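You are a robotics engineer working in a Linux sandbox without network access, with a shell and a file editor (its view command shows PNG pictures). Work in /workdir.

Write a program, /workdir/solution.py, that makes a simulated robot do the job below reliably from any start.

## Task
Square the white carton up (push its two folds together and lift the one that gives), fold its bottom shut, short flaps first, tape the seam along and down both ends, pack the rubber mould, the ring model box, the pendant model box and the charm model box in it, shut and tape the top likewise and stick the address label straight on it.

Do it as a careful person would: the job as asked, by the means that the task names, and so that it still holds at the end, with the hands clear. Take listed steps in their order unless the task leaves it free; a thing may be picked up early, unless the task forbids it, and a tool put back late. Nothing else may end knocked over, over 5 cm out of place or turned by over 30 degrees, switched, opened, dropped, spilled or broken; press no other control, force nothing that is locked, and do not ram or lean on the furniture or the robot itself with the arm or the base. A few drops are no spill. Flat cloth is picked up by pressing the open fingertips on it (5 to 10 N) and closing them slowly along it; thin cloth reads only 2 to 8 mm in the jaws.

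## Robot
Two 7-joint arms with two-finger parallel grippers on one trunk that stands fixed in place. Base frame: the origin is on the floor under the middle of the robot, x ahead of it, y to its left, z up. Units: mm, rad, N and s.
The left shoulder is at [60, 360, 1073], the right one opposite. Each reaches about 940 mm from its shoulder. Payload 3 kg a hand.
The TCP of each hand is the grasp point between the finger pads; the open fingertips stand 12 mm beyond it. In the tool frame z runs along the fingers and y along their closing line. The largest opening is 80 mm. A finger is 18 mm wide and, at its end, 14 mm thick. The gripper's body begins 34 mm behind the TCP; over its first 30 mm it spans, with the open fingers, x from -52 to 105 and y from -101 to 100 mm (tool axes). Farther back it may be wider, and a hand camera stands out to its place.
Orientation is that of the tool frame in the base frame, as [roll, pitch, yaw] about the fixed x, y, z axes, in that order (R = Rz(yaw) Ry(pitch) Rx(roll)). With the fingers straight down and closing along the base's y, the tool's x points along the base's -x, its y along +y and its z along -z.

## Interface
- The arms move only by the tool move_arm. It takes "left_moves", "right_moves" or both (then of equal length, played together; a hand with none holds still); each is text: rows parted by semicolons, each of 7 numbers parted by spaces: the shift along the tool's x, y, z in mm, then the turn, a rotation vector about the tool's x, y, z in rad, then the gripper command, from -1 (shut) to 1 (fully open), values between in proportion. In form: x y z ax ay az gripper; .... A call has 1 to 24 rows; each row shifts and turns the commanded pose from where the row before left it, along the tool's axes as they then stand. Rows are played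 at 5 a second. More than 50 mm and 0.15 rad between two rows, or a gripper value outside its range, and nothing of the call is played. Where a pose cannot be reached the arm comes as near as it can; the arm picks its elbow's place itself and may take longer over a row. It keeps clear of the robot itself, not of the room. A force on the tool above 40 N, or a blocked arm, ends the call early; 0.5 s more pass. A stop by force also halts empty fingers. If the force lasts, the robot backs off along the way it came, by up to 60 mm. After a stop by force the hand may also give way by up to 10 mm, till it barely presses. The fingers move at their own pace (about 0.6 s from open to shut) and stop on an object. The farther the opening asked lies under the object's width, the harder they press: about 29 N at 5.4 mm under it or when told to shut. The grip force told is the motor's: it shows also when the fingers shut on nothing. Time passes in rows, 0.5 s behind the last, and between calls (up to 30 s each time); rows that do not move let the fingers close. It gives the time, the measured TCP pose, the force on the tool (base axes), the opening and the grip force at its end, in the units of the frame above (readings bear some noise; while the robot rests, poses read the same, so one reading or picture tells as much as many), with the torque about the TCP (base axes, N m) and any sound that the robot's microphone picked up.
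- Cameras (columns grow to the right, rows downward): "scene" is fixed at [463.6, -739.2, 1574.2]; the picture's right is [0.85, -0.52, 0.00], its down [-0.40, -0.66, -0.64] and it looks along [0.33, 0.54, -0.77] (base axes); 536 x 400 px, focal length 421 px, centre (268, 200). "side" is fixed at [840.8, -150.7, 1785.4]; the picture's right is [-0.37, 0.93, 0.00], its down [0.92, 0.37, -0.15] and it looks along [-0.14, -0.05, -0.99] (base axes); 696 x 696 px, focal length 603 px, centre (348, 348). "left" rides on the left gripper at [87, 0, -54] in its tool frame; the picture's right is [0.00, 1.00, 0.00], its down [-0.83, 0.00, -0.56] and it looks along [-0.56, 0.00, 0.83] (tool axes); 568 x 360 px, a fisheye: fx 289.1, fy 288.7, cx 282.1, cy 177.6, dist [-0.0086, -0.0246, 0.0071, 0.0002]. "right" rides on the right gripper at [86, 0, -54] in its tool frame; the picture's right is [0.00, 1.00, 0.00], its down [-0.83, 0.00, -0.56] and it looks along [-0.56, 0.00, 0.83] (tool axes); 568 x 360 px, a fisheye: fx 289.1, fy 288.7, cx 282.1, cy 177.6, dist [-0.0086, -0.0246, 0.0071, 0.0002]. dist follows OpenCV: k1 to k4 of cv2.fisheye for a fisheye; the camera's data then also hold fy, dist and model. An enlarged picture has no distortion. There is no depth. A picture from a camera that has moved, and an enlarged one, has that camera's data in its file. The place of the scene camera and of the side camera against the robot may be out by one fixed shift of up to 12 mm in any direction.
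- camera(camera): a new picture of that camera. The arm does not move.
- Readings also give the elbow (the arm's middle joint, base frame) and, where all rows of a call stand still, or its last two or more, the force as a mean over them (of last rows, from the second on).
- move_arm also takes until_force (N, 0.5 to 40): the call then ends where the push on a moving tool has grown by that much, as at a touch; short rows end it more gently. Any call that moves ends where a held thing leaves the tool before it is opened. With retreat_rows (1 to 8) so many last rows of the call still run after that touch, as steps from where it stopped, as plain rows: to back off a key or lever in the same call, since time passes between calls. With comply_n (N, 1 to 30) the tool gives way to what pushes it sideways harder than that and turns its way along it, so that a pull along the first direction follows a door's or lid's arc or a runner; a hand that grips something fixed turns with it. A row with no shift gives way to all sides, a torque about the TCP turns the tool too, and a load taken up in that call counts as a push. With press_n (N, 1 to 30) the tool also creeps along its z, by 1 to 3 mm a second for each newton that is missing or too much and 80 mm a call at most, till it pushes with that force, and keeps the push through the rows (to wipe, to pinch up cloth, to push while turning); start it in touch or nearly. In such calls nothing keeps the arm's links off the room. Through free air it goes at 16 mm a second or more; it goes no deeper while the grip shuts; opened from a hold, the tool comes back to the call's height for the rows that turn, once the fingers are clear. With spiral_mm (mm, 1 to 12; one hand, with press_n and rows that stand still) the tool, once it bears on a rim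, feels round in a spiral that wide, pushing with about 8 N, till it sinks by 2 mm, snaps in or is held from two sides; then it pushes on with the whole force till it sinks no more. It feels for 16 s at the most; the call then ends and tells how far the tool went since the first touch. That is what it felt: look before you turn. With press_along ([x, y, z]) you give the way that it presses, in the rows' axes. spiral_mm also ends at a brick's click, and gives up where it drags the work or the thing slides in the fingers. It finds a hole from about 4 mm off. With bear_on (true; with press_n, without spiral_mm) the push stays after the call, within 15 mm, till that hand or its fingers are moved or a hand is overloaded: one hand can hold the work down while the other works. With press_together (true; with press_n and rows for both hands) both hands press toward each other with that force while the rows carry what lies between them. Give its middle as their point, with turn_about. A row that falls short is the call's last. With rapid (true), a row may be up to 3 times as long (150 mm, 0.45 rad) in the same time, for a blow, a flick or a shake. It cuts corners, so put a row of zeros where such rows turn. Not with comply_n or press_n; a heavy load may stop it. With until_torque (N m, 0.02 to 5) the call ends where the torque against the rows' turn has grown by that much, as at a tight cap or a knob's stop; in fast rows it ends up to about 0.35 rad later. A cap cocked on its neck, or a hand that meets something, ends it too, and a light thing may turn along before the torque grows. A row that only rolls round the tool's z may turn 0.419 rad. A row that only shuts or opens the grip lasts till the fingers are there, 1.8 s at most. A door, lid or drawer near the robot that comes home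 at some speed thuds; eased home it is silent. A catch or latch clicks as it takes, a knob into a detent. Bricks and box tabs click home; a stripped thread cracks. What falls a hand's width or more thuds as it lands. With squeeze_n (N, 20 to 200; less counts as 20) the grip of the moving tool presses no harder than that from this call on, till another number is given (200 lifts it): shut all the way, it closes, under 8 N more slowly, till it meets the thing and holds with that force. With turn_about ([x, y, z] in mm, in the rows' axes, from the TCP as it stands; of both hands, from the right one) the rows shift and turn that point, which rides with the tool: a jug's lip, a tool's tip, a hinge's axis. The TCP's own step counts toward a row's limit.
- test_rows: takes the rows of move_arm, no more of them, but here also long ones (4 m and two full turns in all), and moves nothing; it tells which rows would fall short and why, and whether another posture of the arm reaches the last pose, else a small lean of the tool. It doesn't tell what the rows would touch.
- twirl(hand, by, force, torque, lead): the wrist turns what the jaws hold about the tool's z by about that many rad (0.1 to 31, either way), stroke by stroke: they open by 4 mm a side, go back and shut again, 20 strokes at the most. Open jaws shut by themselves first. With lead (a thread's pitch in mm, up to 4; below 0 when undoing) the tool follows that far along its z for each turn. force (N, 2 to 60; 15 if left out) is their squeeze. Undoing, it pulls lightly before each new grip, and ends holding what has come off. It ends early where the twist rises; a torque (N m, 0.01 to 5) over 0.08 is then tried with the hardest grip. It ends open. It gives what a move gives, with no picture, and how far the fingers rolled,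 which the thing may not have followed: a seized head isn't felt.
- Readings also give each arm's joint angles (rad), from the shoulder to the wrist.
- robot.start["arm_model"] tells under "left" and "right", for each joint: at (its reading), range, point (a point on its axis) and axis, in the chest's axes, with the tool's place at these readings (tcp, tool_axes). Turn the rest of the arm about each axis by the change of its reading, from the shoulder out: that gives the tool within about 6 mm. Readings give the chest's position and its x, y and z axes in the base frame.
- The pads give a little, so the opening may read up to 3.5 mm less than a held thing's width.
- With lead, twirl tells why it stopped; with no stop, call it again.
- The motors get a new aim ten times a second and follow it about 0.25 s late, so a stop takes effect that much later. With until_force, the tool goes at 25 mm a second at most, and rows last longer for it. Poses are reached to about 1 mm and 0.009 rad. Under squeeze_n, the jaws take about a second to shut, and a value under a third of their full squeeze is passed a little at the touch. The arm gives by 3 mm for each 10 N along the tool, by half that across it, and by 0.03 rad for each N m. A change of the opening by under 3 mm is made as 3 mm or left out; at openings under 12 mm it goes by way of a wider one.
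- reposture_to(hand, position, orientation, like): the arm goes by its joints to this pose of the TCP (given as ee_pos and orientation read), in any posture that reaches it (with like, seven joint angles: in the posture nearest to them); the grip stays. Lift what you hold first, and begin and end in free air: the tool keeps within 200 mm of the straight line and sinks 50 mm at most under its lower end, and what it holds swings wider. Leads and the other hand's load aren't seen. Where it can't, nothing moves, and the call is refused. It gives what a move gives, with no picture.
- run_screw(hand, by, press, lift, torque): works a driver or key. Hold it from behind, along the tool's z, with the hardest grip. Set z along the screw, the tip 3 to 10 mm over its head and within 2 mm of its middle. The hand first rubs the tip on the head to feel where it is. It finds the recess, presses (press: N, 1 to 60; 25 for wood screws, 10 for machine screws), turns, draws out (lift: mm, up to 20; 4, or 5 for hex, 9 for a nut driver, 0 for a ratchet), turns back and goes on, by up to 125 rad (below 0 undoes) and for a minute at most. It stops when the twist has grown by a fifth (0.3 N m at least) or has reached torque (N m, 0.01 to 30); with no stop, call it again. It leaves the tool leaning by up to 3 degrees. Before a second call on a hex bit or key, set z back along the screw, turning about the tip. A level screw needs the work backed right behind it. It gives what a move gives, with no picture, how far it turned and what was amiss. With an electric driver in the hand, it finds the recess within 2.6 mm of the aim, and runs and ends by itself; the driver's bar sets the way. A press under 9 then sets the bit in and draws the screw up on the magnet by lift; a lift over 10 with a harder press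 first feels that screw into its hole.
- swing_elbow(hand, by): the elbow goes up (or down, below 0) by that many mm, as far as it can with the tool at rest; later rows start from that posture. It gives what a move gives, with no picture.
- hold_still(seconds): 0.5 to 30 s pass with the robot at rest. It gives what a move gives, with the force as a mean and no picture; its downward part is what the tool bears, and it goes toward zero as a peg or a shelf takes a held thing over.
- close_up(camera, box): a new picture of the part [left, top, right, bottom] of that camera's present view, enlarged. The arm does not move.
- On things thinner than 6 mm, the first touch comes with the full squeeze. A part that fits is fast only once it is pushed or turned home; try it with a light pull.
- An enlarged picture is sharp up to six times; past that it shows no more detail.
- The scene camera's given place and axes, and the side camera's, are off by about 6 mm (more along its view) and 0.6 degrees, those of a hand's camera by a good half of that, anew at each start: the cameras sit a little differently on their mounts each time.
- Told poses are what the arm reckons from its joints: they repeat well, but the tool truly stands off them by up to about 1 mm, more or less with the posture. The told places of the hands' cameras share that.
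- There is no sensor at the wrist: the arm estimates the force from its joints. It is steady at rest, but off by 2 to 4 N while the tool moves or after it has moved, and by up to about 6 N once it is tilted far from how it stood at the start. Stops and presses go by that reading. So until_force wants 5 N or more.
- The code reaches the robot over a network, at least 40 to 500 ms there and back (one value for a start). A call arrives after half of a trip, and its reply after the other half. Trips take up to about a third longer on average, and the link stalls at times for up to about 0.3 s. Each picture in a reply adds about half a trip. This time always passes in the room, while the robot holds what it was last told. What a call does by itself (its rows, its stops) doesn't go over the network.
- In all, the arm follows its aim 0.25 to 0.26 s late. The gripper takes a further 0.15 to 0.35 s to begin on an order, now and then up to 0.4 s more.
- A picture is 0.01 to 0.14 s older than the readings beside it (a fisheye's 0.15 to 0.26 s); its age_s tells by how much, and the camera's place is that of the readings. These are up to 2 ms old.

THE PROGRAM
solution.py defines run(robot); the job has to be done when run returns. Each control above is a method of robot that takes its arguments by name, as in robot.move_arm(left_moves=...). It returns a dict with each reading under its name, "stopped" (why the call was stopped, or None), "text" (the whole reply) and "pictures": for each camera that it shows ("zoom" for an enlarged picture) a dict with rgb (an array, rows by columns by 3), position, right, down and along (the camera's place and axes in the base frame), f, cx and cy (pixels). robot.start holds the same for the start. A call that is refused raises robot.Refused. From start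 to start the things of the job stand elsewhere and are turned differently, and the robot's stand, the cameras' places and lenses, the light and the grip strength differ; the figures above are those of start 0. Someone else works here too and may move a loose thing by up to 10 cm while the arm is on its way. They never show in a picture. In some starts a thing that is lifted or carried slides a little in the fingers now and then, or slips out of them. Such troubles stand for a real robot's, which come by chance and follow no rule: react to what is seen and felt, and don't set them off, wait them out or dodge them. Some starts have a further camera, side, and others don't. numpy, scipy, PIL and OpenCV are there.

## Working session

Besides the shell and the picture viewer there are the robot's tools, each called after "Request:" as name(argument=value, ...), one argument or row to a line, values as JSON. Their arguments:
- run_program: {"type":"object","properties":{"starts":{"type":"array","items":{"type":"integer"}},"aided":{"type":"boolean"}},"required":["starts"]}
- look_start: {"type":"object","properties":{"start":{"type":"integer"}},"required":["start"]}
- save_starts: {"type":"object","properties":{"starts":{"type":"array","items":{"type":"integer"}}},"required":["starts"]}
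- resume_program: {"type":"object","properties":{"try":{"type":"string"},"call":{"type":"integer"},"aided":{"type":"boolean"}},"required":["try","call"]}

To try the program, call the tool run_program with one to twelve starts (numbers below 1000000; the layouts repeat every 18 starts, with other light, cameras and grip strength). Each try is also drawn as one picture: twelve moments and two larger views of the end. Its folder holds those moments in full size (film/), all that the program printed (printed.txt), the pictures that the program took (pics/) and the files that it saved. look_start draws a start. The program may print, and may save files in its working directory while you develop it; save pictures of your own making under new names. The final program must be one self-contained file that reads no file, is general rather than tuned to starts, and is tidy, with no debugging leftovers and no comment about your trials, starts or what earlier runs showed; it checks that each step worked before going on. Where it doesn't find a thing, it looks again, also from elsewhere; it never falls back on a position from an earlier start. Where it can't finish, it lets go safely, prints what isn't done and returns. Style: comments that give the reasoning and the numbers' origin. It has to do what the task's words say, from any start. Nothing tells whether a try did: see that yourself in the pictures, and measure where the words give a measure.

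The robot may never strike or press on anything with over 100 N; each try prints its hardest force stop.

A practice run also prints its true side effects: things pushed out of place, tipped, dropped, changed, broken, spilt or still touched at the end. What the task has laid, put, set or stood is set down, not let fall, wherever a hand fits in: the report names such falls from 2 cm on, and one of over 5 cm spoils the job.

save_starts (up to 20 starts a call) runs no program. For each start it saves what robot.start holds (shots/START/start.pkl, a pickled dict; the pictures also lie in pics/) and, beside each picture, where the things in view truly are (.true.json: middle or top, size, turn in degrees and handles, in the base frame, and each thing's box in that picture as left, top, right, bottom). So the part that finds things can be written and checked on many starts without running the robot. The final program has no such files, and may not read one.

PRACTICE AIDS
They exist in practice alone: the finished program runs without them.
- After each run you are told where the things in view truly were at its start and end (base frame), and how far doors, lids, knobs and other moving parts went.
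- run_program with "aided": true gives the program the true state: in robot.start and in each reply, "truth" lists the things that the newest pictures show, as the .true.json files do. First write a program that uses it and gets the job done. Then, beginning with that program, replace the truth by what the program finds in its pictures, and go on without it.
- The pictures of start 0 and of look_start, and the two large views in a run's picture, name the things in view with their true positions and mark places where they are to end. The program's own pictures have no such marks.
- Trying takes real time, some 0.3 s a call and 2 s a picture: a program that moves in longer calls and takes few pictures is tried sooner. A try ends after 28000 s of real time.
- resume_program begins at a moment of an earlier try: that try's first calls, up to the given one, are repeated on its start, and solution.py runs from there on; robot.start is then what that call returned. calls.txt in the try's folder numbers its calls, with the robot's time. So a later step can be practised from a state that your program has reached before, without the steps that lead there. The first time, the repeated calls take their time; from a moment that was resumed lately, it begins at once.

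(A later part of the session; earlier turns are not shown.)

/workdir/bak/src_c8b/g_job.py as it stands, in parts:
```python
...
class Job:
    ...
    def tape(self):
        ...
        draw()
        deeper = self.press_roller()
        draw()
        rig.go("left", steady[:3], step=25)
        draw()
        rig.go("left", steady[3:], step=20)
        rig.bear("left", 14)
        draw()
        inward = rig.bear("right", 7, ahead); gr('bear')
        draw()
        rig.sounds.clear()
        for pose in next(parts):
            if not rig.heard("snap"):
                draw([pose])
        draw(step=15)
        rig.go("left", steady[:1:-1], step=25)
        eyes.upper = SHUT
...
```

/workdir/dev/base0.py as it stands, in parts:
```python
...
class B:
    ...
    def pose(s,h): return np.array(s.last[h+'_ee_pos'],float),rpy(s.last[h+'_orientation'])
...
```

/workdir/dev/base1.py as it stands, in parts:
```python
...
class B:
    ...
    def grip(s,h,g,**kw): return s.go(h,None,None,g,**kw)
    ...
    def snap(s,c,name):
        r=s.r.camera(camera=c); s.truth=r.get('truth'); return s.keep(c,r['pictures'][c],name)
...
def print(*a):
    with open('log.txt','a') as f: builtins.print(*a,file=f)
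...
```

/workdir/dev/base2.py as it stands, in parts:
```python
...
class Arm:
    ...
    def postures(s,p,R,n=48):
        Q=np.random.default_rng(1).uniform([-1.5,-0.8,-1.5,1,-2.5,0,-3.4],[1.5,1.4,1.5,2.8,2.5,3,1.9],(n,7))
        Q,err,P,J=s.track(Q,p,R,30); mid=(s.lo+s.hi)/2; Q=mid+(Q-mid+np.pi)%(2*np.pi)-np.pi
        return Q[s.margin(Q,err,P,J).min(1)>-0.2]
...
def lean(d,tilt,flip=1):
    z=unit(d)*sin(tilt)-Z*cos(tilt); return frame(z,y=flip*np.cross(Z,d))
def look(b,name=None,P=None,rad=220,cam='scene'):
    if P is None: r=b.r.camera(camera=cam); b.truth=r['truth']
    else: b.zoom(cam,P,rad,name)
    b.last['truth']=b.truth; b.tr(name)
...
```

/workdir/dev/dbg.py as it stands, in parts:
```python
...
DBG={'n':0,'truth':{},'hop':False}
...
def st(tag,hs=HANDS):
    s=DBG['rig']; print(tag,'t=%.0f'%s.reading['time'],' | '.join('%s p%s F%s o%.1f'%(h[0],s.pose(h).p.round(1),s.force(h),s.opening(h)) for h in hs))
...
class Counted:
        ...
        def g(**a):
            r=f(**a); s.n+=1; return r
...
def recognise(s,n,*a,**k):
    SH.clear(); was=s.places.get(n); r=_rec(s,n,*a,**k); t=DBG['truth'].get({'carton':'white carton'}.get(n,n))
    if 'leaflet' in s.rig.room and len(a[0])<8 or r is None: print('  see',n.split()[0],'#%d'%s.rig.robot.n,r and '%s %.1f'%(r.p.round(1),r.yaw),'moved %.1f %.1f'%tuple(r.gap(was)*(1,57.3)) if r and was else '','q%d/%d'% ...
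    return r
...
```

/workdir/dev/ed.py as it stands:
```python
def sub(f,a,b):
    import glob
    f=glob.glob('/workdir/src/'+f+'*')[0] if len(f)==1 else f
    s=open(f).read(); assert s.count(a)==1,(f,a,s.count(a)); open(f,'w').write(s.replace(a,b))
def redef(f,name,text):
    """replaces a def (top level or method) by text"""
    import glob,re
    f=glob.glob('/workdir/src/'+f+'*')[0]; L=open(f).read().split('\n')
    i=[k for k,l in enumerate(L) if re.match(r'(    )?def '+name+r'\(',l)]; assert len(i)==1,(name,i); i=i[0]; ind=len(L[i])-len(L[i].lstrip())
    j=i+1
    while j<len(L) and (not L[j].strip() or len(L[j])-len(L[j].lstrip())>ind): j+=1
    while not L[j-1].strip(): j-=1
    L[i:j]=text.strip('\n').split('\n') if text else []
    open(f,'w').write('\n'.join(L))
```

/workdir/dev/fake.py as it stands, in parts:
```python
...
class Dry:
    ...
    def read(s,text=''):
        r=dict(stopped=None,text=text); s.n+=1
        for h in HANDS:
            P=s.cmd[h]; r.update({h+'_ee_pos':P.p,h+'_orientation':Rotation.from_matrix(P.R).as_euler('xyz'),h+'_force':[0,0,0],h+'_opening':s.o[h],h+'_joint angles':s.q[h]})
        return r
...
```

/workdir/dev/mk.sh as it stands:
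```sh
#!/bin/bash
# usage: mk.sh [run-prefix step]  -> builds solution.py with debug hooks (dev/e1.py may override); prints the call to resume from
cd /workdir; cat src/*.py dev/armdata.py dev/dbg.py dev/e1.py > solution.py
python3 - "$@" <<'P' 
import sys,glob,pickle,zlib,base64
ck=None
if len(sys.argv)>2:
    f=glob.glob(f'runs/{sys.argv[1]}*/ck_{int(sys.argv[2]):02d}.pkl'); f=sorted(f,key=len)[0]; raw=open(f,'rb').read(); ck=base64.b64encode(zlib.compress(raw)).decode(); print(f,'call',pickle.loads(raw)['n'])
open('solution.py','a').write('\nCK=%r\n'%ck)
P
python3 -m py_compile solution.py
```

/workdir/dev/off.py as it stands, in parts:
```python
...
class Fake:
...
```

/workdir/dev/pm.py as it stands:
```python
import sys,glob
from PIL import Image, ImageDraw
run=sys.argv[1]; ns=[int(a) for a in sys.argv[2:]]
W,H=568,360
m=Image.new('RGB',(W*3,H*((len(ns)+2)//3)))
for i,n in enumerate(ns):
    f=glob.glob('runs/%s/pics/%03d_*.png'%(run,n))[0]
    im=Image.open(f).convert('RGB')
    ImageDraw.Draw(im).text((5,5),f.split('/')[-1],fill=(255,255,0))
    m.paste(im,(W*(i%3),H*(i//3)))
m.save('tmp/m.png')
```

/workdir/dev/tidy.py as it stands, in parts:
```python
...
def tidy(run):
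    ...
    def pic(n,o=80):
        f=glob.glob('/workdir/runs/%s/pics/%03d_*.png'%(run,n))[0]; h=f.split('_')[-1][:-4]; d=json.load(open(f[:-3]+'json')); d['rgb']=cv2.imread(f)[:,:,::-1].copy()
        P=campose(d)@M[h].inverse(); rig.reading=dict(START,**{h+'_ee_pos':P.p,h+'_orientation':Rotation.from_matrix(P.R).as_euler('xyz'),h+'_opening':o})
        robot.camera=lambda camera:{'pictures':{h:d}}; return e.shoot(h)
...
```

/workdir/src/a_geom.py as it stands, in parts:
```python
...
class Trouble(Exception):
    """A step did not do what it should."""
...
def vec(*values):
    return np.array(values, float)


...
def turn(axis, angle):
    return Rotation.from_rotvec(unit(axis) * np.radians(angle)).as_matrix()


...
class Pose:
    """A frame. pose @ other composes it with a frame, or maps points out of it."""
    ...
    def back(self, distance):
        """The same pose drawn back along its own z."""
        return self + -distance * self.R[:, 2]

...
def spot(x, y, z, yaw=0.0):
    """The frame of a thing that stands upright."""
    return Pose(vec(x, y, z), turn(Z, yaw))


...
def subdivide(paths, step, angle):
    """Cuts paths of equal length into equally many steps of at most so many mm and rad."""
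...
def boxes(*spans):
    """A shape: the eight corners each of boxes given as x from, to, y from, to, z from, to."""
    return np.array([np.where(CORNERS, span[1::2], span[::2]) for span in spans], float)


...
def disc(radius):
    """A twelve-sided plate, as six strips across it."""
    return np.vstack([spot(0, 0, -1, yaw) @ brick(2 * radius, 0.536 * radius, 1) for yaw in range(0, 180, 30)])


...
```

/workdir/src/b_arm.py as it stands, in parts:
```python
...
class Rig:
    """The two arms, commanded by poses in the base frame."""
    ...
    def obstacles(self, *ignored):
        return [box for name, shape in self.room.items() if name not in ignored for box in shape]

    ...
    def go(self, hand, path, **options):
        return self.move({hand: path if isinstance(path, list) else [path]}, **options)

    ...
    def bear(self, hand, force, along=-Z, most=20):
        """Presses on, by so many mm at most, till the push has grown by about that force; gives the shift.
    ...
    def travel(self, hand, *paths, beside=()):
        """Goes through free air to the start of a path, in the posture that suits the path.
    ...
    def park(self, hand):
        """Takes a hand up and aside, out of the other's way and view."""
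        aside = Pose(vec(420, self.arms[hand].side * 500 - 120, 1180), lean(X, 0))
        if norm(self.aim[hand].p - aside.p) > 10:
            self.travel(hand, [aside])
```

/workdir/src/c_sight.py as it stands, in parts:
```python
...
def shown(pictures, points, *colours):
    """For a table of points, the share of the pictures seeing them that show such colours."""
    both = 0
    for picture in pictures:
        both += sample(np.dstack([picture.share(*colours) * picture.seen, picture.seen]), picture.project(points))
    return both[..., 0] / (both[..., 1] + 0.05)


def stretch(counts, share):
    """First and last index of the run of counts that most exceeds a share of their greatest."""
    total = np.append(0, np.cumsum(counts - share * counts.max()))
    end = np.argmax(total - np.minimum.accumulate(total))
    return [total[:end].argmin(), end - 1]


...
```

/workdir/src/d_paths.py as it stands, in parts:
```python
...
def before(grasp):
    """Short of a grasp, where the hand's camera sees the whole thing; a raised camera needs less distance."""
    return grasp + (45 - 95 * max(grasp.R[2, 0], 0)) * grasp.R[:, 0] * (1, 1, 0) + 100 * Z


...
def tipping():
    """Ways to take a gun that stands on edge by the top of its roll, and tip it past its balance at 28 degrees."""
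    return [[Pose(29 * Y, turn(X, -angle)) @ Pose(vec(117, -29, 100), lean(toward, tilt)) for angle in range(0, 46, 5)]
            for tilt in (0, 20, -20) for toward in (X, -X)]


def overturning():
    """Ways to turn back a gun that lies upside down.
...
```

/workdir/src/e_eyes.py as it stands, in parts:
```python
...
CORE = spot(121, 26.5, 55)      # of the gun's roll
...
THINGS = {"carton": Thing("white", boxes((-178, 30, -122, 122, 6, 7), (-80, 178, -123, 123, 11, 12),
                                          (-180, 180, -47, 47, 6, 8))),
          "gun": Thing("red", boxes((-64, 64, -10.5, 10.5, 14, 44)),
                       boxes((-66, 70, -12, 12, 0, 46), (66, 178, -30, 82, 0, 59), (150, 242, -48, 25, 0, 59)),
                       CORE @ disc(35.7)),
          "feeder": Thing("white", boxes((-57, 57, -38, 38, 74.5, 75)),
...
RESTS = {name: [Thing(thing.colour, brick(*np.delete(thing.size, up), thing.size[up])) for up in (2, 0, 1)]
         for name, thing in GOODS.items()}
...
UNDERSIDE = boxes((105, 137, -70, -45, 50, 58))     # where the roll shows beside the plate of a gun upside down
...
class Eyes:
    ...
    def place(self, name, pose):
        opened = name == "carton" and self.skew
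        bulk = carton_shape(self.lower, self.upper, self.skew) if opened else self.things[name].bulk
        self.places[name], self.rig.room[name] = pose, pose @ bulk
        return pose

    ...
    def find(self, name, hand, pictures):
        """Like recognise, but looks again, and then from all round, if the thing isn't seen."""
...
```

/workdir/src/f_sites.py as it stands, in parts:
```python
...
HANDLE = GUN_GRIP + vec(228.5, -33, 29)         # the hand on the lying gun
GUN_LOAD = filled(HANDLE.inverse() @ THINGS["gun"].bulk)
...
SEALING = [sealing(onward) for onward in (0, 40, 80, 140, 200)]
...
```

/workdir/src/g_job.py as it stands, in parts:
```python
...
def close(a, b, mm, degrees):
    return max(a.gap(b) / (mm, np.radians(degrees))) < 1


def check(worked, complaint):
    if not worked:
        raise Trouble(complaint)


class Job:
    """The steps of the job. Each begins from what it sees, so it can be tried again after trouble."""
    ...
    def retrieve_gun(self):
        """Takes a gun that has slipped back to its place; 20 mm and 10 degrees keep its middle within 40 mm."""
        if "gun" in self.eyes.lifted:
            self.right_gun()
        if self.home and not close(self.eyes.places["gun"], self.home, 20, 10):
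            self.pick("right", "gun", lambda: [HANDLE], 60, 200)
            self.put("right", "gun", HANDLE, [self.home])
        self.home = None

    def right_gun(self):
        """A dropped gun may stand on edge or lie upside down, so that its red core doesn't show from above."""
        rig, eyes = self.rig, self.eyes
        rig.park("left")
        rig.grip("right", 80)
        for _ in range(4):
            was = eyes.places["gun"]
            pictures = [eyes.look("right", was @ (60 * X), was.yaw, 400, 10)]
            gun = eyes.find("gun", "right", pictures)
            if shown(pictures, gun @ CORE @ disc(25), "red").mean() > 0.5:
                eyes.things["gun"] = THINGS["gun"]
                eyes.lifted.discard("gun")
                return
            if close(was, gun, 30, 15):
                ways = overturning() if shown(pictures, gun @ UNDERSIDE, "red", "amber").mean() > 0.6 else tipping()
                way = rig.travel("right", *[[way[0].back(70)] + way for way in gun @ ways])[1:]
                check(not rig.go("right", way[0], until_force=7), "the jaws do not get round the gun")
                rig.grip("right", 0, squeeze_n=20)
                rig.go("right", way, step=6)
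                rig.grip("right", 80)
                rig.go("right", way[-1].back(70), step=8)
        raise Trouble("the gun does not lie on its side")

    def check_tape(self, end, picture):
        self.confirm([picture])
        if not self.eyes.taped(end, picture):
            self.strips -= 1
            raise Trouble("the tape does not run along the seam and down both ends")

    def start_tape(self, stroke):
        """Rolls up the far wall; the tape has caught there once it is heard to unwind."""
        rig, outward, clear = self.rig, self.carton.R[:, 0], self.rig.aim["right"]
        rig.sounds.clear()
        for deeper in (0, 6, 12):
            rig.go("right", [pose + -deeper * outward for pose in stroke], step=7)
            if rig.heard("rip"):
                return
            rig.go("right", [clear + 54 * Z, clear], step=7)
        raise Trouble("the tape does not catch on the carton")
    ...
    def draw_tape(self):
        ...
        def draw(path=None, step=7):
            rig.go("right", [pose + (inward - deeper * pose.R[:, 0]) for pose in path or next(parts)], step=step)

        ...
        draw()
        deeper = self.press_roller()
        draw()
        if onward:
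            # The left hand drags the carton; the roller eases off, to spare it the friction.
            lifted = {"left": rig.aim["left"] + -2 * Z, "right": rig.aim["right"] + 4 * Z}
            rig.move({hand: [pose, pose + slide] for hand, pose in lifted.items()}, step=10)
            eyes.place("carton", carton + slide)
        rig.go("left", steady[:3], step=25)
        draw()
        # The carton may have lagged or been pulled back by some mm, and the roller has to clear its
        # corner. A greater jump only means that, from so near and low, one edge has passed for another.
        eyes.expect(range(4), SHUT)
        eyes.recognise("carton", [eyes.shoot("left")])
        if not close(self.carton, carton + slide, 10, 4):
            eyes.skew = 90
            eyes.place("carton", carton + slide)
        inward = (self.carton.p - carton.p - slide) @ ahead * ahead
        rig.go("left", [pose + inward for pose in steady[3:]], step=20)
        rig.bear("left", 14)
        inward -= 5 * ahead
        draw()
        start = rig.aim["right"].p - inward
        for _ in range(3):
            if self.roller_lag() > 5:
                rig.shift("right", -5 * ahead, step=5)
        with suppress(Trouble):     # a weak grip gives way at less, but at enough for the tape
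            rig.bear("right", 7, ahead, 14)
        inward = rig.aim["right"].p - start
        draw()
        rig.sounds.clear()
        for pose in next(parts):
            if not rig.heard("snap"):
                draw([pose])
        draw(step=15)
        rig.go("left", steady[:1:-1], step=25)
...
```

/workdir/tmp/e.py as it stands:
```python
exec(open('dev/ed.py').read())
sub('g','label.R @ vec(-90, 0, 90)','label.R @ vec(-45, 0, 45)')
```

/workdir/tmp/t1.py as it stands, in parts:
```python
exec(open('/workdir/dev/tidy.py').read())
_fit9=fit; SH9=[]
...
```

View /workdir/tmp/m.png

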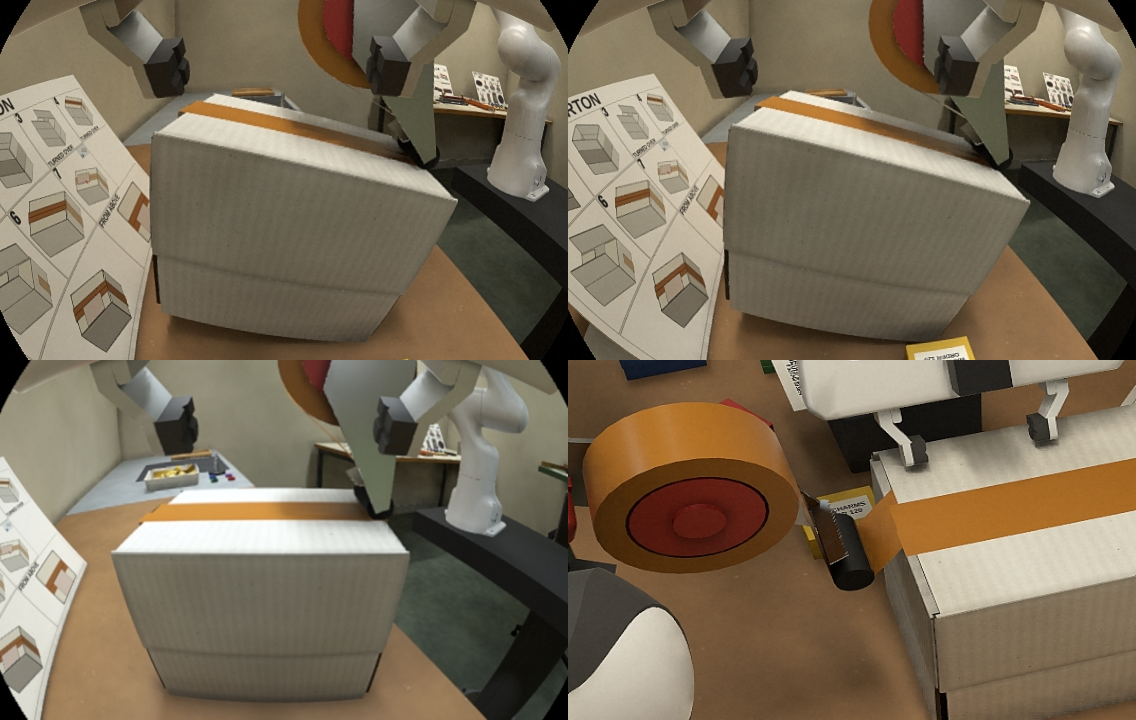

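```bash
cd /workdir
python3 - <<'E'
exec(open('dev/ed.py').read())
sub('g','''        rig.go("left", steady[:3], step=25)
        draw()
        # The carton may have lagged or been pulled back by some mm, and the roller has to clear its
        # corner. A greater jump only means that, from so near and low, one edge has passed for another.
''','''        rig.go("left", steady[:3], step=25)
        # The carton may have lagged by some mm, and the roller has to clear its corner. A greater
        # jump only means that, from so near and low, one edge has passed for another.
''')
sub('g','''        rig.go("left", [pose + inward for pose in steady[3:]], step=20)
        rig.bear("left", 14)
        inward -= 5 * ahead
''','''        # Unless it is held down, the carton may tip as the roller nears its end.
        rig.go("left", [pose + inward for pose in steady[3:]], step=20)
        rig.bear("left", 14)
        draw()
        inward -= 5 * ahead
''')
sub('g','''rig.bear("right", 7, ahead, 14)''','''rig.bear("right", 7, ahead)''')
E
cat dev/tidy.py; cat src/a_geom.py | sed -n 1,190p
```

```text
"""rebuilds Eyes from the pictures of a tidy run: e=tidy('108_start113'); p=e.pic(1044)"""
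import json
exec(open('/workdir/dev/off.py').read())
def tidy(run):
    robot=Fake(); rig=Rig(robot); e=Eyes(rig)
    def campose(d): return Pose(vec(*d['position']),Rotation.from_matrix(np.column_stack([d[k] for k in('right','down','along')])).as_matrix())
    M={h:rig.pose(h).inverse()@campose(START['pictures'][h]) for h in HANDS}
    rig.other_arm=lambda h:np.zeros((1,0,4))
    def pic(n,o=80):
        f=glob.glob('/workdir/runs/%s/pics/%03d_*.png'%(run,n))[0]; h=f.split('_')[-1][:-4]; d=json.load(open(f[:-3]+'json')); d['rgb']=cv2.imread(f)[:,:,::-1].copy()
        P=campose(d)@M[h].inverse(); rig.reading=dict(START,**{h+'_ee_pos':P.p,h+'_orientation':Rotation.from_matrix(P.R).as_euler('xyz'),h+'_opening':o})
        robot.camera=lambda camera:{'pictures':{h:d}}; return e.shoot(h)
    N=sorted({int(f.split('/')[-1].split('_')[0]) for f in glob.glob('/workdir/runs/%s/pics/*.png'%run)})[1:9]
    e.look_round=lambda h:[pic(n) for n in (N[:4] if h=='left' else N[4:])]
    rig.park=rig.shift=lambda *a,**k:0; rig.travel=lambda h,*p:p[0]; rig.touch=lambda *a:Pose(vec(0,0,752.5))
    e.survey(); e.pic=pic; return e
"""Sets up a flat carton, packs four things in it, tapes it shut and labels it.

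Only the hand cameras are used. They are calibrated against each other and a touch on the
bench, and things are found by fitting their edges. Every hand path is given in the frame of
the thing worked on. As the bench is small and the paths are long, a model of the arms chooses
a place for the carton before each piece of work, and goods that lie there are set aside.
Each step checks its result, and is tried again from what is seen if it failed.

The sizes, colours and stiffnesses below are those of the things themselves; those of the
hands, cameras and arms are from the robot's description.
"""

from contextlib import suppress
from copy import copy

import cv2
import numpy as np
from scipy.ndimage import gaussian_filter1d
from scipy.optimize import least_squares
from scipy.spatial.transform import Rotation
from scipy.special import expit, softmax

X, Y, Z = np.eye(3)
HANDS = ("left", "right")
OTHER = {"left": "right", "right": "left"}


class Trouble(Exception):
    """A step did not do what it should."""


# ---------------------------------------------------------------- geometry
# Lengths are in mm and angles in degrees; only joint angles are in rad.

def vec(*values):
    return np.array(values, float)


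def sin(angle):
    return np.sin(np.radians(angle))


def cos(angle):
    return np.cos(np.radians(angle))


def norm(v):
    return np.linalg.norm(v, axis=-1)


def unit(v):
    return v / (norm(v)[..., None] + 1e-12)


def heading(v):
    return np.degrees(np.arctan2(v[1], v[0]))


def wrap(angle, period=360):
    return (angle + period / 2) % period - period / 2


def turn(axis, angle):
    return Rotation.from_rotvec(unit(axis) * np.radians(angle)).as_matrix()


def rotvec(R):
    return Rotation.from_matrix(R).as_rotvec()


def axes(z, y):
    """Tool axes with the fingers along z and their closing line along y."""
    return np.column_stack([np.cross(y, z), y, z])


def lean(toward, tilt):
    """Fingers down, then tilted toward a level direction, closing across it.

    The hand camera trails; a negative tilt with the opposite direction puts it ahead.
    """
    return axes(toward * sin(tilt) - Z * cos(tilt), np.cross(Z, toward))


class Pose:
    """A frame. pose @ other composes it with a frame, or maps points out of it."""

    def __init__(self, p, R=np.eye(3)):
        self.p, self.R = np.asarray(p, float), R

    def __matmul__(self, other):
        if isinstance(other, Pose):
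            return Pose(self @ other.p, self.R @ other.R)
        if isinstance(other, list):
            return [self @ each for each in other]
        return other @ self.R.T + self.p

    def __add__(self, shift):
        return Pose(self.p + shift, self.R)

    def back(self, distance):
        """The same pose drawn back along its own z."""
        return self + -distance * self.R[:, 2]

    def inverse(self):
        return Pose(-self.p @ self.R, self.R.T)

    def gap(self, other):
        """Distance (mm) and turn (rad) to another pose."""
        return vec(norm(other.p - self.p), norm(rotvec(self.R.T @ other.R)))

    def toward(self, other, share):
        part = Rotation.from_rotvec(share * rotvec(self.R.T @ other.R)).as_matrix()
        return Pose(self.p + share * (other.p - self.p), self.R @ part)

    @property
    def yaw(self):
        return heading(self.R[:, 0])


def spot(x, y, z, yaw=0.0):
    """The frame of a thing that stands upright."""
    return Pose(vec(x, y, z), turn(Z, yaw))


def stacked(poses):
    return np.array([pose.p for pose in poses]), np.array([pose.R for pose in poses])


def subdivide(paths, step, angle):
    """Cuts paths of equal length into equally many steps of at most so many mm and rad."""
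    fine = [path[:1] for path in paths]
    for i in range(1, len(paths[0])):
        count = int(max(max(path[i - 1].gap(path[i]) / (step, angle)) for path in paths)) + 1
        for path, out in zip(paths, fine):
            out += [path[i - 1].toward(path[i], (k + 1) / count) for k in range(count)]
    return fine


CORNERS = np.array([(x, y, z) for x in (0, 1) for y in (0, 1) for z in (0, 1)])
EDGES = np.array([(a, a | bit) for a in range(8) for bit in (1, 2, 4) if not a & bit])


def boxes(*spans):
    """A shape: the eight corners each of boxes given as x from, to, y from, to, z from, to."""
    return np.array([np.where(CORNERS, span[1::2], span[::2]) for span in spans], float)


def brick(length, width, height):
    return boxes((-length / 2, length / 2, -width / 2, width / 2, 0, height))


def disc(radius):
    """A twelve-sided plate, as six strips across it."""
    return np.vstack([spot(0, 0, -1, yaw) @ brick(2 * radius, 0.536 * radius, 1) for yaw in range(0, 180, 30)])


def filled(shape):
    """A shape as balls (centre and radius) of no size, at most 35 mm apart."""
    points = []
    for corners in shape:
        sides = corners[[4, 2, 1]] - corners[0]
        shares = np.meshgrid(*[np.linspace(0, 1, int(side / 35) + 2) for side in norm(sides)])
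        points.append(corners[0] + np.reshape(shares, (3, -1)).T @ sides)
    return np.insert(np.vstack(points), 3, 0, axis=1)


def clearance(balls, shape):
    """Least gap between balls (..., n, 4) and the boxes of a shape."""
    least = np.full(balls.shape[:-2], 1e3)
    for corners in shape:
        sides = corners[[4, 2, 1]] - corners[0]
        beyond = np.abs((balls[..., :3] - corners.mean(0)) @ unit(sides).T) - norm(sides) / 2
        away = norm(np.maximum(beyond, 0)) + np.minimum(beyond.max(-1), 0)
        least = np.minimum(least, (away - balls[..., 3]).min(-1, initial=1e3))
    return least


def distances(points, shape):
    return clearance(np.insert(points, 3, 0, axis=-1)[..., None, :], shape)


def carried(p, R, balls):
    """Balls given in a frame, for each of several places (p, R) of that frame."""
    centres = balls[:, :3] @ np.swapaxes(R, -1, -2) + p[..., None, :]
    return np.concatenate([centres, np.broadcast_to(balls[:, 3:], centres.shape[:-1] + (1,))], -1)
```

```bash
cd /workdir && cat > tmp/g141.py <<'E'
exec(open('/workdir/dev/tidy.py').read())
e=tidy('114_start141'); print('home',e.places['gun'].p,e.places['gun'].yaw,'front',e.front,e.right,e.left)
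e.lifted.add('gun'); e.rig.room.pop('carton')
for n in (369,375,388,391,418,426,453,456,463,489,496,501,527,533,538,542,569,574,579,584,610,616,621,625,652,657):
    p=e.pic(n); g=e.recognise('gun',[p])
    print(n,g and (g.p.round(),round(g.yaw),RESTS['gun'].index(e.things['gun']),shown([p],g@UNDERSIDE,'red','amber').mean().round(2),shown([p],g@CORE@disc(25),'red').mean().round(2)),flush=True)
E
timeout 550 python3 tmp/g141.py; python3 dev/pm.py 114_start141 369 375 388 391 418 426
```

```text
home [ 743.65 -574.44  740.  ] -5.9363353478578755 front 530.0 -870.0 327.5
369 (array([ 743., -570.,  740.]), -4, 0, np.float32(0.0), np.float32(0.51))
375 (array([ 748., -577.,  740.]), -6, 0, np.float32(0.0), np.float32(0.95))
388 (array([598., 276., 740.]), -175, 0, np.float32(0.0), np.float32(0.0))
391 (array([1006., -505.,  740.]), 136, 0, np.float32(0.04), np.float32(0.0))
418 None
426 (array([598., 276., 740.]), -179, 0, np.float32(0.0), np.float32(0.0))
453 (array([1013., -544.,  740.]), 132, 2, np.float32(0.54), np.float32(0.0))
456 (array([1009., -543.,  740.]), 132, 2, np.float32(0.77), np.float32(0.0))
463 None
489 (array([ 999., -561.,  740.]), 129, 2, np.float32(0.8), np.float32(0.0))
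496 None
501 None
527 None
533 None
538 None
542 None
569 None
574 None
579 None
584 None
610 None
616 None
621 None
625 None
652 None
657 None
```

View /workdir/tmp/m.png

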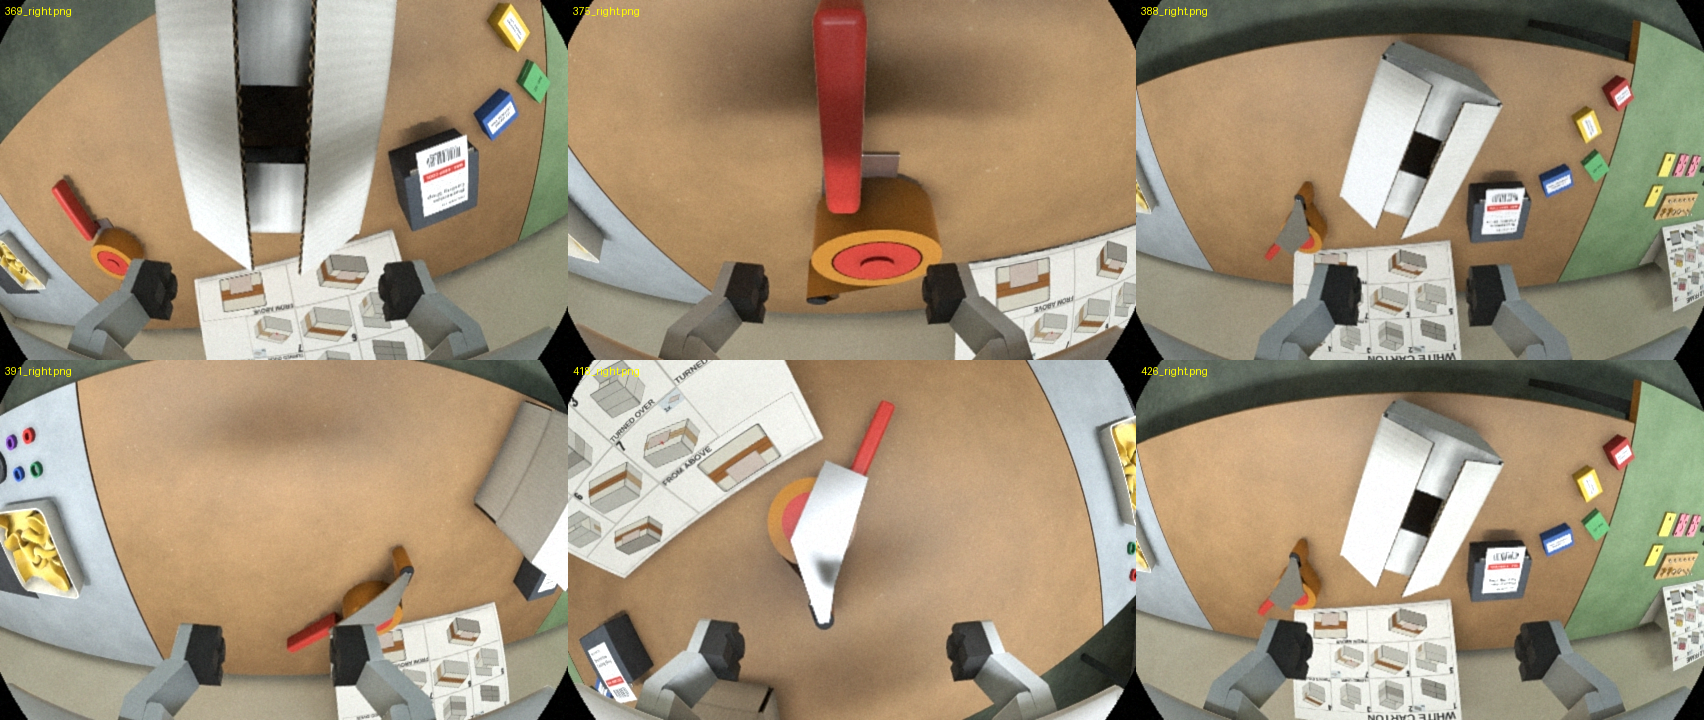

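```bash
cd /workdir && cat dev/off.py | head -30; cat > tmp/reach.py <<'E'
exec(open('/workdir/dev/off.py').read())
rig=Rig(Fake()); arm=rig.arms['right']; bench=boxes((530,2000,-1500,1500,0,740))
for tilt in (0,15,25,40,50):
    for side in (0,90):
        out=[]
        for d in range(700,960,20):
            R=turn(Y,-tilt)@lean(turn(Z,side)@X,0)
            out.append(arm.postures([[Pose(vec(60+d,-380,775),R)]],bench,24)[1][0])
        print(tilt,side,np.round(out,2))
import json,glob
for s in range(18):
    for f in glob.glob(f'/workdir/shots/{s}/pics/*.true.json'):
        T=json.load(open(f)); T=T if isinstance(T,list) else T.get('things',T)
        g=[t for t in T if 'gun' in t['name']]
        if g: print(s,g[0]['centre'],g[0]['yaw']); break
E
python3 tmp/reach.py; cat dev/inject.py; grep -n "" runs/114_start141/calls.txt | sed -n 325,350p
```

```text
import glob,pickle,time
exec(''.join(open(f).read() for f in sorted(glob.glob('/workdir/src/*.py'))))
np.set_printoptions(suppress=True,linewidth=200,precision=2)
START=pickle.load(open('/workdir/shots/13/start.pkl','rb'))
ARMS={h:Arm(START,h) for h in HANDS}
TABLE=boxes((365,1200,-1500,1500,0,740))[0]
def rate(h,paths,tries=48,blocks=None):
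    return ARMS[h].postures(subdivide(paths,50,.2),blocks or [TABLE],tries)
SURV=(0,2,3,5,6,7,9,10,12,14)
def truth(s):
    import json
    T={t['name']:t for f in glob.glob(f'/workdir/shots/{s%18}/pics/*.true.json') for t in json.load(open(f))['things']}
    if s%18==7: T['white carton']=dict(centre=[744,-300,742],yaw=-127)
    return T
PAL={'bench':(40,70,110),'white':(255,255,255),'dark':(60,60,60),'green':(0,200,0),'red':(0,0,255),'blue':(255,60,0),'amber':(0,200,255)}
def classes(p): return np.uint8(sum(p.colours[k][...,None]*np.array(v) for k,v in PAL.items())*p.seen[...,None])

class Fake:
    class Refused(Exception): pass
    def __init__(s): s.start=START
def replay(f):
    """runs Eyes.survey on saved pictures"""
    D=pickle.load(open(f,'rb')); robot=Fake(); rig=Rig(robot); eyes=Eyes(rig); T={}
    def look_round(h):
        out=[]
        for d in D:
            if d['hand']==h:
                rig.reading=d['reading']; robot.camera=lambda camera:{'pictures':{h:d}}; out.append(eyes.shoot(h)); T.update({t['name']:t for t in d['truth'] or []})
        return out
    eyes.look_round=look_round; rig.park=rig.shift=lambda *a,**k:0; rig.travel=lambda h,*p:p[0]; rig.touch=lambda *a:Pose(vec(0,0,752.5))
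0 0 [ 0.79  0.71  0.62  0.45  0.22  0.   -1.   -1.   -1.   -1.   -1.   -1.   -1.  ]
0 90 [ 0.79  0.71  0.62  0.45  0.23  0.   -1.   -1.   -1.   -1.   -1.   -1.   -1.  ]
15 0 [ 0.81  0.82  0.82  0.77  0.7   0.52  0.29  0.07 -1.   -1.   -1.   -1.   -1.  ]
15 90 [ 0.85  0.87  0.82  0.76  0.7   0.51  0.29  0.07 -1.   -1.   -1.   -1.   -1.  ]
25 0 [ 0.61  0.66  0.7   0.76  0.73  0.67  0.55  0.33  0.11 -1.   -1.   -1.   -1.  ]
25 90 [ 0.62  0.66  0.71  0.75  0.72  0.66  0.54  0.32  0.11 -1.   -1.   -1.   -1.  ]
40 0 [ 0.54  0.51  0.46  0.46  0.44  0.47  0.51  0.52  0.32  0.11 -1.   -1.   -1.  ]
40 90 [ 0.44  0.41  0.38  0.37  0.42  0.48  0.54  0.53  0.34  0.12 -1.   -1.   -1.  ]
50 0 [ 0.27  0.33  0.39  0.45  0.41  0.36  0.32  0.37  0.31  0.12 -1.   -1.   -1.  ]
50 90 [ 0.26  0.31  0.37  0.43  0.37  0.34  0.34  0.37  0.36  0.15 -1.   -1.   -1.  ]
3 [597.0, -507.0, 769.0] 12.0
OOPS=5
_hop2=Rig.hop
def hop2(s,h,q):
    ok=_hop2(s,h,q); job=DBG['job']
    if ok and h in job.held and job.strips:
        if 'plan' not in DBG:
            g=np.random.default_rng(int(job.eyes.top*1e4)%9973); DBG['plan']={list(GOODS)[g.integers(4)]:g.integers(1,9),'gun':g.integers(5,12)}; print('  PLAN',DBG['plan'])
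        n=job.held[h][0]
        if n in DBG['plan']:
            DBG['plan'][n]-=1
            if DBG['plan'][n]==0:
                st('  INJECT '+n,[h]); s.grip(h,80); s.go(h,s.aim[h],rest=3); s.grip(h,0); raise Trouble('injected drop of '+n)
    return ok
Rig.hop=hop2
325:325 580.5 s move_arm
326:326 582.0 s move_arm
327:327 582.1 s camera
328:328 583.7 s move_arm
329:329 586.1 s reposture_to
330:330 588.4 s reposture_to
331:331 589.9 s move_arm
332:332 590.0 s camera
333:333 592.0 s move_arm
334:334 594.0 s move_arm
335:335 595.6 s move_arm
336:336 597.5 s move_arm
337:337 599.9 s reposture_to
338:338 601.4 s reposture_to
339:339 603.1 s reposture_to
340:340 605.8 s hold_still
341:341 607.0 s move_arm
342:342 608.8 s reposture_to
343:343 610.4 s reposture_to
344:344 611.2 s move_arm
345:345 611.3 s camera
346:346 614.1 s reposture_to
347:347 615.7 s move_arm
348:348 615.8 s camera
349:349 619.0 s reposture_to
350:350 619.9 s move_arm
```

```bash
cd /workdir && python3 - <<'E'
exec(open('dev/ed.py').read())
redef('d','overturning','''def overturning(gun, goal):
    """Ways to turn back a gun that lies upside down, and lay it at a goal (base frame).

    It swivels in a light grip on the end of its handle, 292 mm from its nose. So the hand raises it
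    till it hangs, turns round, leans to swing the nose out, and lays it down nose first.
    """
    def way(toward, swing):
        yield gun @ Pose(vec(-50, 0, 29), lean(toward, 0))
        for share in np.linspace(0, 1, 4):
            middle = (1 - share) * (gun @ vec(80, 0, 350)) + share * (goal @ vec(80, 0, 350))
            yield Pose(middle, lean(turn(Z, gun.yaw + share * swing) @ toward, 0))
        for pitch in range(90, -1, -10):
            end = vec(242, 0, 30 * (pitch > 80)) + turn(Y, pitch) @ vec(-292, 0, 29)
            yield goal @ Pose(end, turn(Y, -min(pitch, 45)) @ lean(-toward, 0))

    return [list(way(toward, (goal.yaw - gun.yaw + 180) % 360 - back)) for toward in (-X, X) for back in (0, 360)]


def hauling(gun, up, shift):
    """Ways to draw the gun over the bench by its nearer end (base frame; up: 1 on its side, 0 on edge,
    -1 upside down). Leaning by 25 degrees, the hand reaches 70 mm farther and still clears the bench."""
    end = min(gun @ vec(-40, 0, 38), gun @ vec(222, -26 * up, 38), key=lambda p: p[0])
    grasps = [Pose(end, turn(Y, -tilt) @ lean(gun.R @ toward, 0)) for tilt in (0, 15, 25) for toward in (X, -X)]
    return [[grasp, grasp + (shift + 3 * Z)] for grasp in grasps]
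''')
redef('g','right_gun','''    def right_gun(self):
        """A dropped gun may stand on edge or lie upside down, so that its red core doesn't show from above.

        It may also lie too far off; then it is first drawn near, its roll 85 mm or more from the bench's edge.
        """
        rig, eyes = self.rig, self.eyes
        rig.park("left")
        rig.grip("right", 80)
        home = self.home or eyes.places["gun"]
        near = spot(max(eyes.front - 35, 470), *home.p[1:], home.yaw)
        for _ in range(6):
            was = eyes.places["gun"]
            pictures = [eyes.look("right", was @ (60 * X), 0, 400, 10)]
            gun = eyes.find("gun", "right", pictures)
            if not close(was, gun, 30, 15):
                continue
            if shown(pictures, gun @ CORE @ disc(25), "red").mean() > 0.5:
                up, ways, result = 1, [[gun @ HANDLE]], gun
            elif shown(pictures, gun @ UNDERSIDE, "red", "amber").mean() > 0.6:
                up, ways, result = -1, overturning(gun, near), near
            else:
                up, ways, result = 0, gun @ tipping(), gun
            if rig.arms["right"].postures(subdivide(ways, 25, 0.08), rig.obstacles(), 24)[1].max() < 0.1:
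                shift = near @ (120 * X) - gun @ (120 * X)
                ways, result = hauling(gun, up, shift), gun + shift
            elif up > 0:
                eyes.things["gun"] = THINGS["gun"]
                eyes.lifted.discard("gun")
                return
            way = rig.travel("right", *[[way[0].back(70)] + way for way in ways])[1:]
            check(not rig.go("right", way[0], until_force=7), "the jaws do not get round the gun")
            rig.grip("right", 0, squeeze_n=20)
            rig.go("right", way, step=6)
            rig.grip("right", 80)
            rig.go("right", way[-1].back(70), step=8)
            eyes.place("gun", result)
        raise Trouble("the gun does not lie on its side")
''')
E
grep -n "def right_gun" -B3 -A42 src/g_job.py | tail -12; cat > tmp/reach.py <<'E'
exec(open('/workdir/dev/off.py').read())
rig=Rig(Fake()); arm=rig.arms['right']
for front,hy in ((530,-574),(530,-740),(330,-520)):
  bench=boxes((front,2000,-1500,1500,0,740)); near=spot(max(front-35,470),hy,740,0)
  E=lambda ways: arm.postures(subdivide([[w[0].back(70)]+w for w in ways],25,.08),bench,24)[1].max()
  for rx,ry in ((920,-424),(870,-580),(front+150,-450)):
    out=[]
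    for yaw in range(0,360,45):
        g=spot(rx,ry,740,yaw)@spot(-120,0,0); sh=near@(120*X)-g@(120*X)
        out.append('%d: %.1f %.1f>%.1f/%.1f'%(yaw,E(overturning(g,near)),E(hauling(g,-1,sh)),E(overturning(g+sh,near)),E([[(g+sh)@before(HANDLE),(g+sh)@HANDLE]])))
    print(front,hy,rx,ry,' | '.join(out),flush=True)
E
timeout 560 python3 tmp/reach.py
```

```text
469-            rig.grip("right", 0, squeeze_n=20)
470-            rig.go("right", way, step=6)
471-            rig.grip("right", 80)
472-            rig.go("right", way[-1].back(70), step=8)
473-            eyes.place("gun", result)
474-        raise Trouble("the gun does not lie on its side")
475-
476-    def check_tape(self, end, picture):
477-        self.confirm([picture])
478-        if not self.eyes.taped(end, picture):
479-            self.strips -= 1
480-            raise Trouble("the tape does not run along the seam and down both ends")
530 -574 920 -424 0: -1.0 0.6>0.4/0.4 | 45: -1.0 0.6>0.5/0.8 | 90: -1.0 0.3>0.5/0.8 | 135: -1.0 0.5>0.4/0.3 | 180: -1.0 0.5>0.3/0.3 | 225: -1.0 0.5>0.3/0.3 | 270: -1.0 0.1>0.3/0.6 | 315: -1.0 0.5>0.3/0.5
530 -574 870 -580 0: -1.0 0.6>0.4/0.4 | 45: -1.0 0.6>0.5/0.8 | 90: -1.0 0.5>0.5/0.8 | 135: -1.0 0.6>0.4/0.3 | 180: -1.0 0.6>0.3/0.3 | 225: -1.0 0.5>0.3/0.3 | 270: -1.0 0.4>0.3/0.6 | 315: -1.0 0.6>0.3/0.5
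530 -574 680 -450 0: 0.4 0.6>0.4/0.4 | 45: 0.5 0.8>0.5/0.8 | 90: 0.5 0.8>0.5/0.8 | 135: 0.3 0.7>0.4/0.3 | 180: 0.1 0.8>0.3/0.3 | 225: 0.3 1.0>0.3/0.3 | 270: 0.3 0.9>0.3/0.6 | 315: 0.4 0.6>0.3/0.5
530 -740 920 -424 0: -1.0 0.8>0.4/0.8 | 45: -1.0 0.7>0.6/0.9 | 90: -1.0 0.4>0.2/0.1 | 135: -1.0 0.6>-1.0/-1.0 | 180: -1.0 0.8>-1.0/-1.0 | 225: -1.0 0.5>0.6/0.4 | 270: -1.0 0.1>0.6/0.8 | 315: -1.0 0.6>0.6/0.6
530 -740 870 -580 0: -1.0 0.8>0.4/0.8 | 45: -1.0 0.7>0.6/0.9 | 90: -1.0 0.6>0.2/0.1 | 135: -1.0 0.6>-1.0/-1.0 | 180: -1.0 0.8>-1.0/-1.0 | 225: -1.0 0.5>0.6/0.4 | 270: -1.0 0.5>0.6/0.8 | 315: -1.0 0.7>0.6/0.6
530 -740 680 -450 0: 0.6 0.6>0.4/0.8 | 45: 0.4 0.8>0.6/0.9 | 90: 0.6 0.9>0.2/0.1 | 135: 0.3 0.8>-1.0/-1.0 | 180: 0.1 0.8>-1.0/-1.0 | 225: 0.6 0.8>0.6/0.4 | 270: 0.6 0.9>0.6/0.8 | 315: 0.6 0.7>0.6/0.6
330 -520 920 -424 0: -1.0 0.5>0.2/0.4 | 45: -1.0 0.6>0.4/0.6 | 90: -1.0 0.3>0.4/0.9 | 135: -1.0 0.4>0.4/0.7 | 180: -1.0 0.4>0.4/0.6 | 225: -1.0 0.4>0.2/0.3 | 270: -1.0 0.1>0.4/0.5 | 315: -1.0 0.5>0.3/0.4
330 -520 870 -580 0: -1.0 0.5>0.2/0.4 | 45: -1.0 0.5>0.4/0.6 | 90: -1.0 0.4>0.4/0.9 | 135: -1.0 0.6>0.4/0.7 | 180: -1.0 0.6>0.4/0.6 | 225: -1.0 0.4>0.2/0.3 | 270: -1.0 0.4>0.4/0.5 | 315: -1.0 0.5>0.3/0.4
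330 -520 480 -450 0: -1.0 0.0>0.2/0.4 | 45: 0.3 0.3>0.4/0.6 | 90: 0.3 0.4>0.4/0.9 | 135: 0.4 0.2>0.4/0.7 | 180: 0.4 0.2>0.4/0.6 | 225: 0.2 0.5>0.2/0.3 | 270: 0.4 0.5>0.4/0.5 | 315: -0.0 0.1>0.3/0.4
```

```bash
cd /workdir && python3 - <<'E'
exec(open('dev/ed.py').read())
sub('g','''near = spot(max(eyes.front - 35, 470), *home.p[1:], home.yaw)''','''near = spot(max(eyes.front - 35, 470), max(home.p[1], -620), eyes.top, home.yaw)''')
E
cat > dev/e1.py <<'E'
OOPS=4; UNTIL=5
_tape=Job.tape
def tape(s,*a):
    if 'once' not in DBG:
        DBG['once']=1; s.held['right']=('gun',HANDLE); s.rig.load['right']=GUN_LOAD; s.eyes.lifted.add('gun'); s.rig.room.pop('gun'); s.work=SEALING[1]
        raise Trouble('resumed after the drop')
    return _tape(s,*a)
Job.tape=tape
_hauling=hauling
def hauling(g,up,sh): print('  HAUL',g.p,g.yaw,up,sh); return _hauling(g,up,sh)
_grip=Rig.grip
def grip(s,h,o,**k):
    _grip(s,h,o,**k)
    if sys._getframe(1).f_code.co_name=='right_gun' and s.pose(h).p[2]<900: st('  grip',[h]); snap('scene','g',s.pose(h).p,260,['gun'])
Rig.grip=grip
E
dev/mk.sh 115_start141 4
```

```text
runs/115_start141/ck_04.pkl call 338
```

Request:
resume_program(
  try="114_start141",
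  call=339,
  aided=true,
)

```text
start 141: the program ran to its end; ended at 735 s after 99 calls; force stops 0; side effects: none; picture: runs/116_start141/film.png
truly, at the start (base frame, mm): rubber mould middle [703.0, -53.0, 750.0], turned -41.0 degrees; white carton inside top [699.0, -267.0, 818.0], turned -111.0 degrees; ring model box middle [623.0, 55.0, 758.0], turned 133.0 degrees; pendant model box middle [736.0, 79.0, 755.0], turned 118.0 degrees; charm model box middle [681.0, 209.0, 755.0], turned -141.0 degrees; address label middle [856.0, 33.0, 815.0], turned -87.0 degrees; white carton back bottom flap middle [604.0, -391.0, 751.0], turned to 0.0 degrees (shut 90.0, open 0.0); white carton right bottom flap middle [597.0, -421.0, 744.0], turned to -0.0 degrees (shut 90.0, open 0.0); white carton front bottom flap middle [658.0, -251.0, 742.0], turned to 0.0 degrees (shut 90.0, open 0.0); white carton left bottom flap middle [672.0, -224.0, 748.0], turned to 0.0 degrees (shut 90.0, open 0.0); white carton back wall middle [685.0, -422.0, 751.0], turned to 178.0 degrees (shut 90.0, open 0.0); white carton right wall middle [674.0, -450.0, 744.0], turned to 2.0 degrees (shut 90.0, open 0.0); white carton left wall middle [749.0, -254.0, 748.0], turned to 2.0 degrees (shut 90.0, open 0.0); white carton back top flap middle [766.0, -453.0, 751.0], turned to 0.0 degrees (shut 90.0, open 0.0); white carton front top flap middle [819.0, -313.0, 742.0], turned to 0.0 degrees (shut 90.0, open 0.0); white carton left top flap middle [826.0, -283.0, 748.0], turned to 0.0 degrees (shut 90.0, open 0.0)
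truly, at the end (base frame, mm): white carton middle [644.0, -213.0, 864.0], turned -20.0 degrees; rubber mould middle [782.0, 270.0, 750.0], turned -41.0 degrees; white carton inside top [670.0, -141.0, 906.0], turned -20.0 degrees; ring model box middle [602.0, 272.0, 758.0], turned 134.0 degrees; pendant model box middle [819.0, 170.0, 755.0], turned 118.0 degrees; charm model box middle [681.0, 209.0, 755.0], turned -141.0 degrees; address label middle [856.0, 33.0, 815.0], turned -87.0 degrees
truly, parts that move: white carton back bottom flap turns from 90 (shut) to 0 (open) degrees: 0 at the start, -1.5 to 90.3 on the way, 49.9 at the end; white carton right bottom flap turns from 90 (shut) to 0 (open) degrees: -0 at the start, -0 to 106.1 on the way, 88.3 at the end; white carton front bottom flap turns from 90 (shut) to 0 (open) degrees: 0 at the start, -1.6 to 90.3 on the way, 50.8 at the end; white carton left bottom flap turns from 90 (shut) to 0 (open) degrees: 0 at the start, 0 to 109.4 on the way, 88.4 at the end; white carton back wall turns from 90 (shut) to 0 (open) degrees: 178 at the start, 81.8 to 178 on the way, 91.8 at the end; white carton right wall turns from 90 (shut) to 0 (open) degrees: 2 at the start, 2 to 98.2 on the way, 88.2 at the end; white carton left wall turns from 90 (shut) to 0 (open) degrees: 2 at the start, 2 to 98.2 on the way, 88.2 at the end; white carton back top flap turns from 90 (shut) to 0 (open) degrees: 0 at the start, -0.8 to 2.9 on the way, 1.5 at the end
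```

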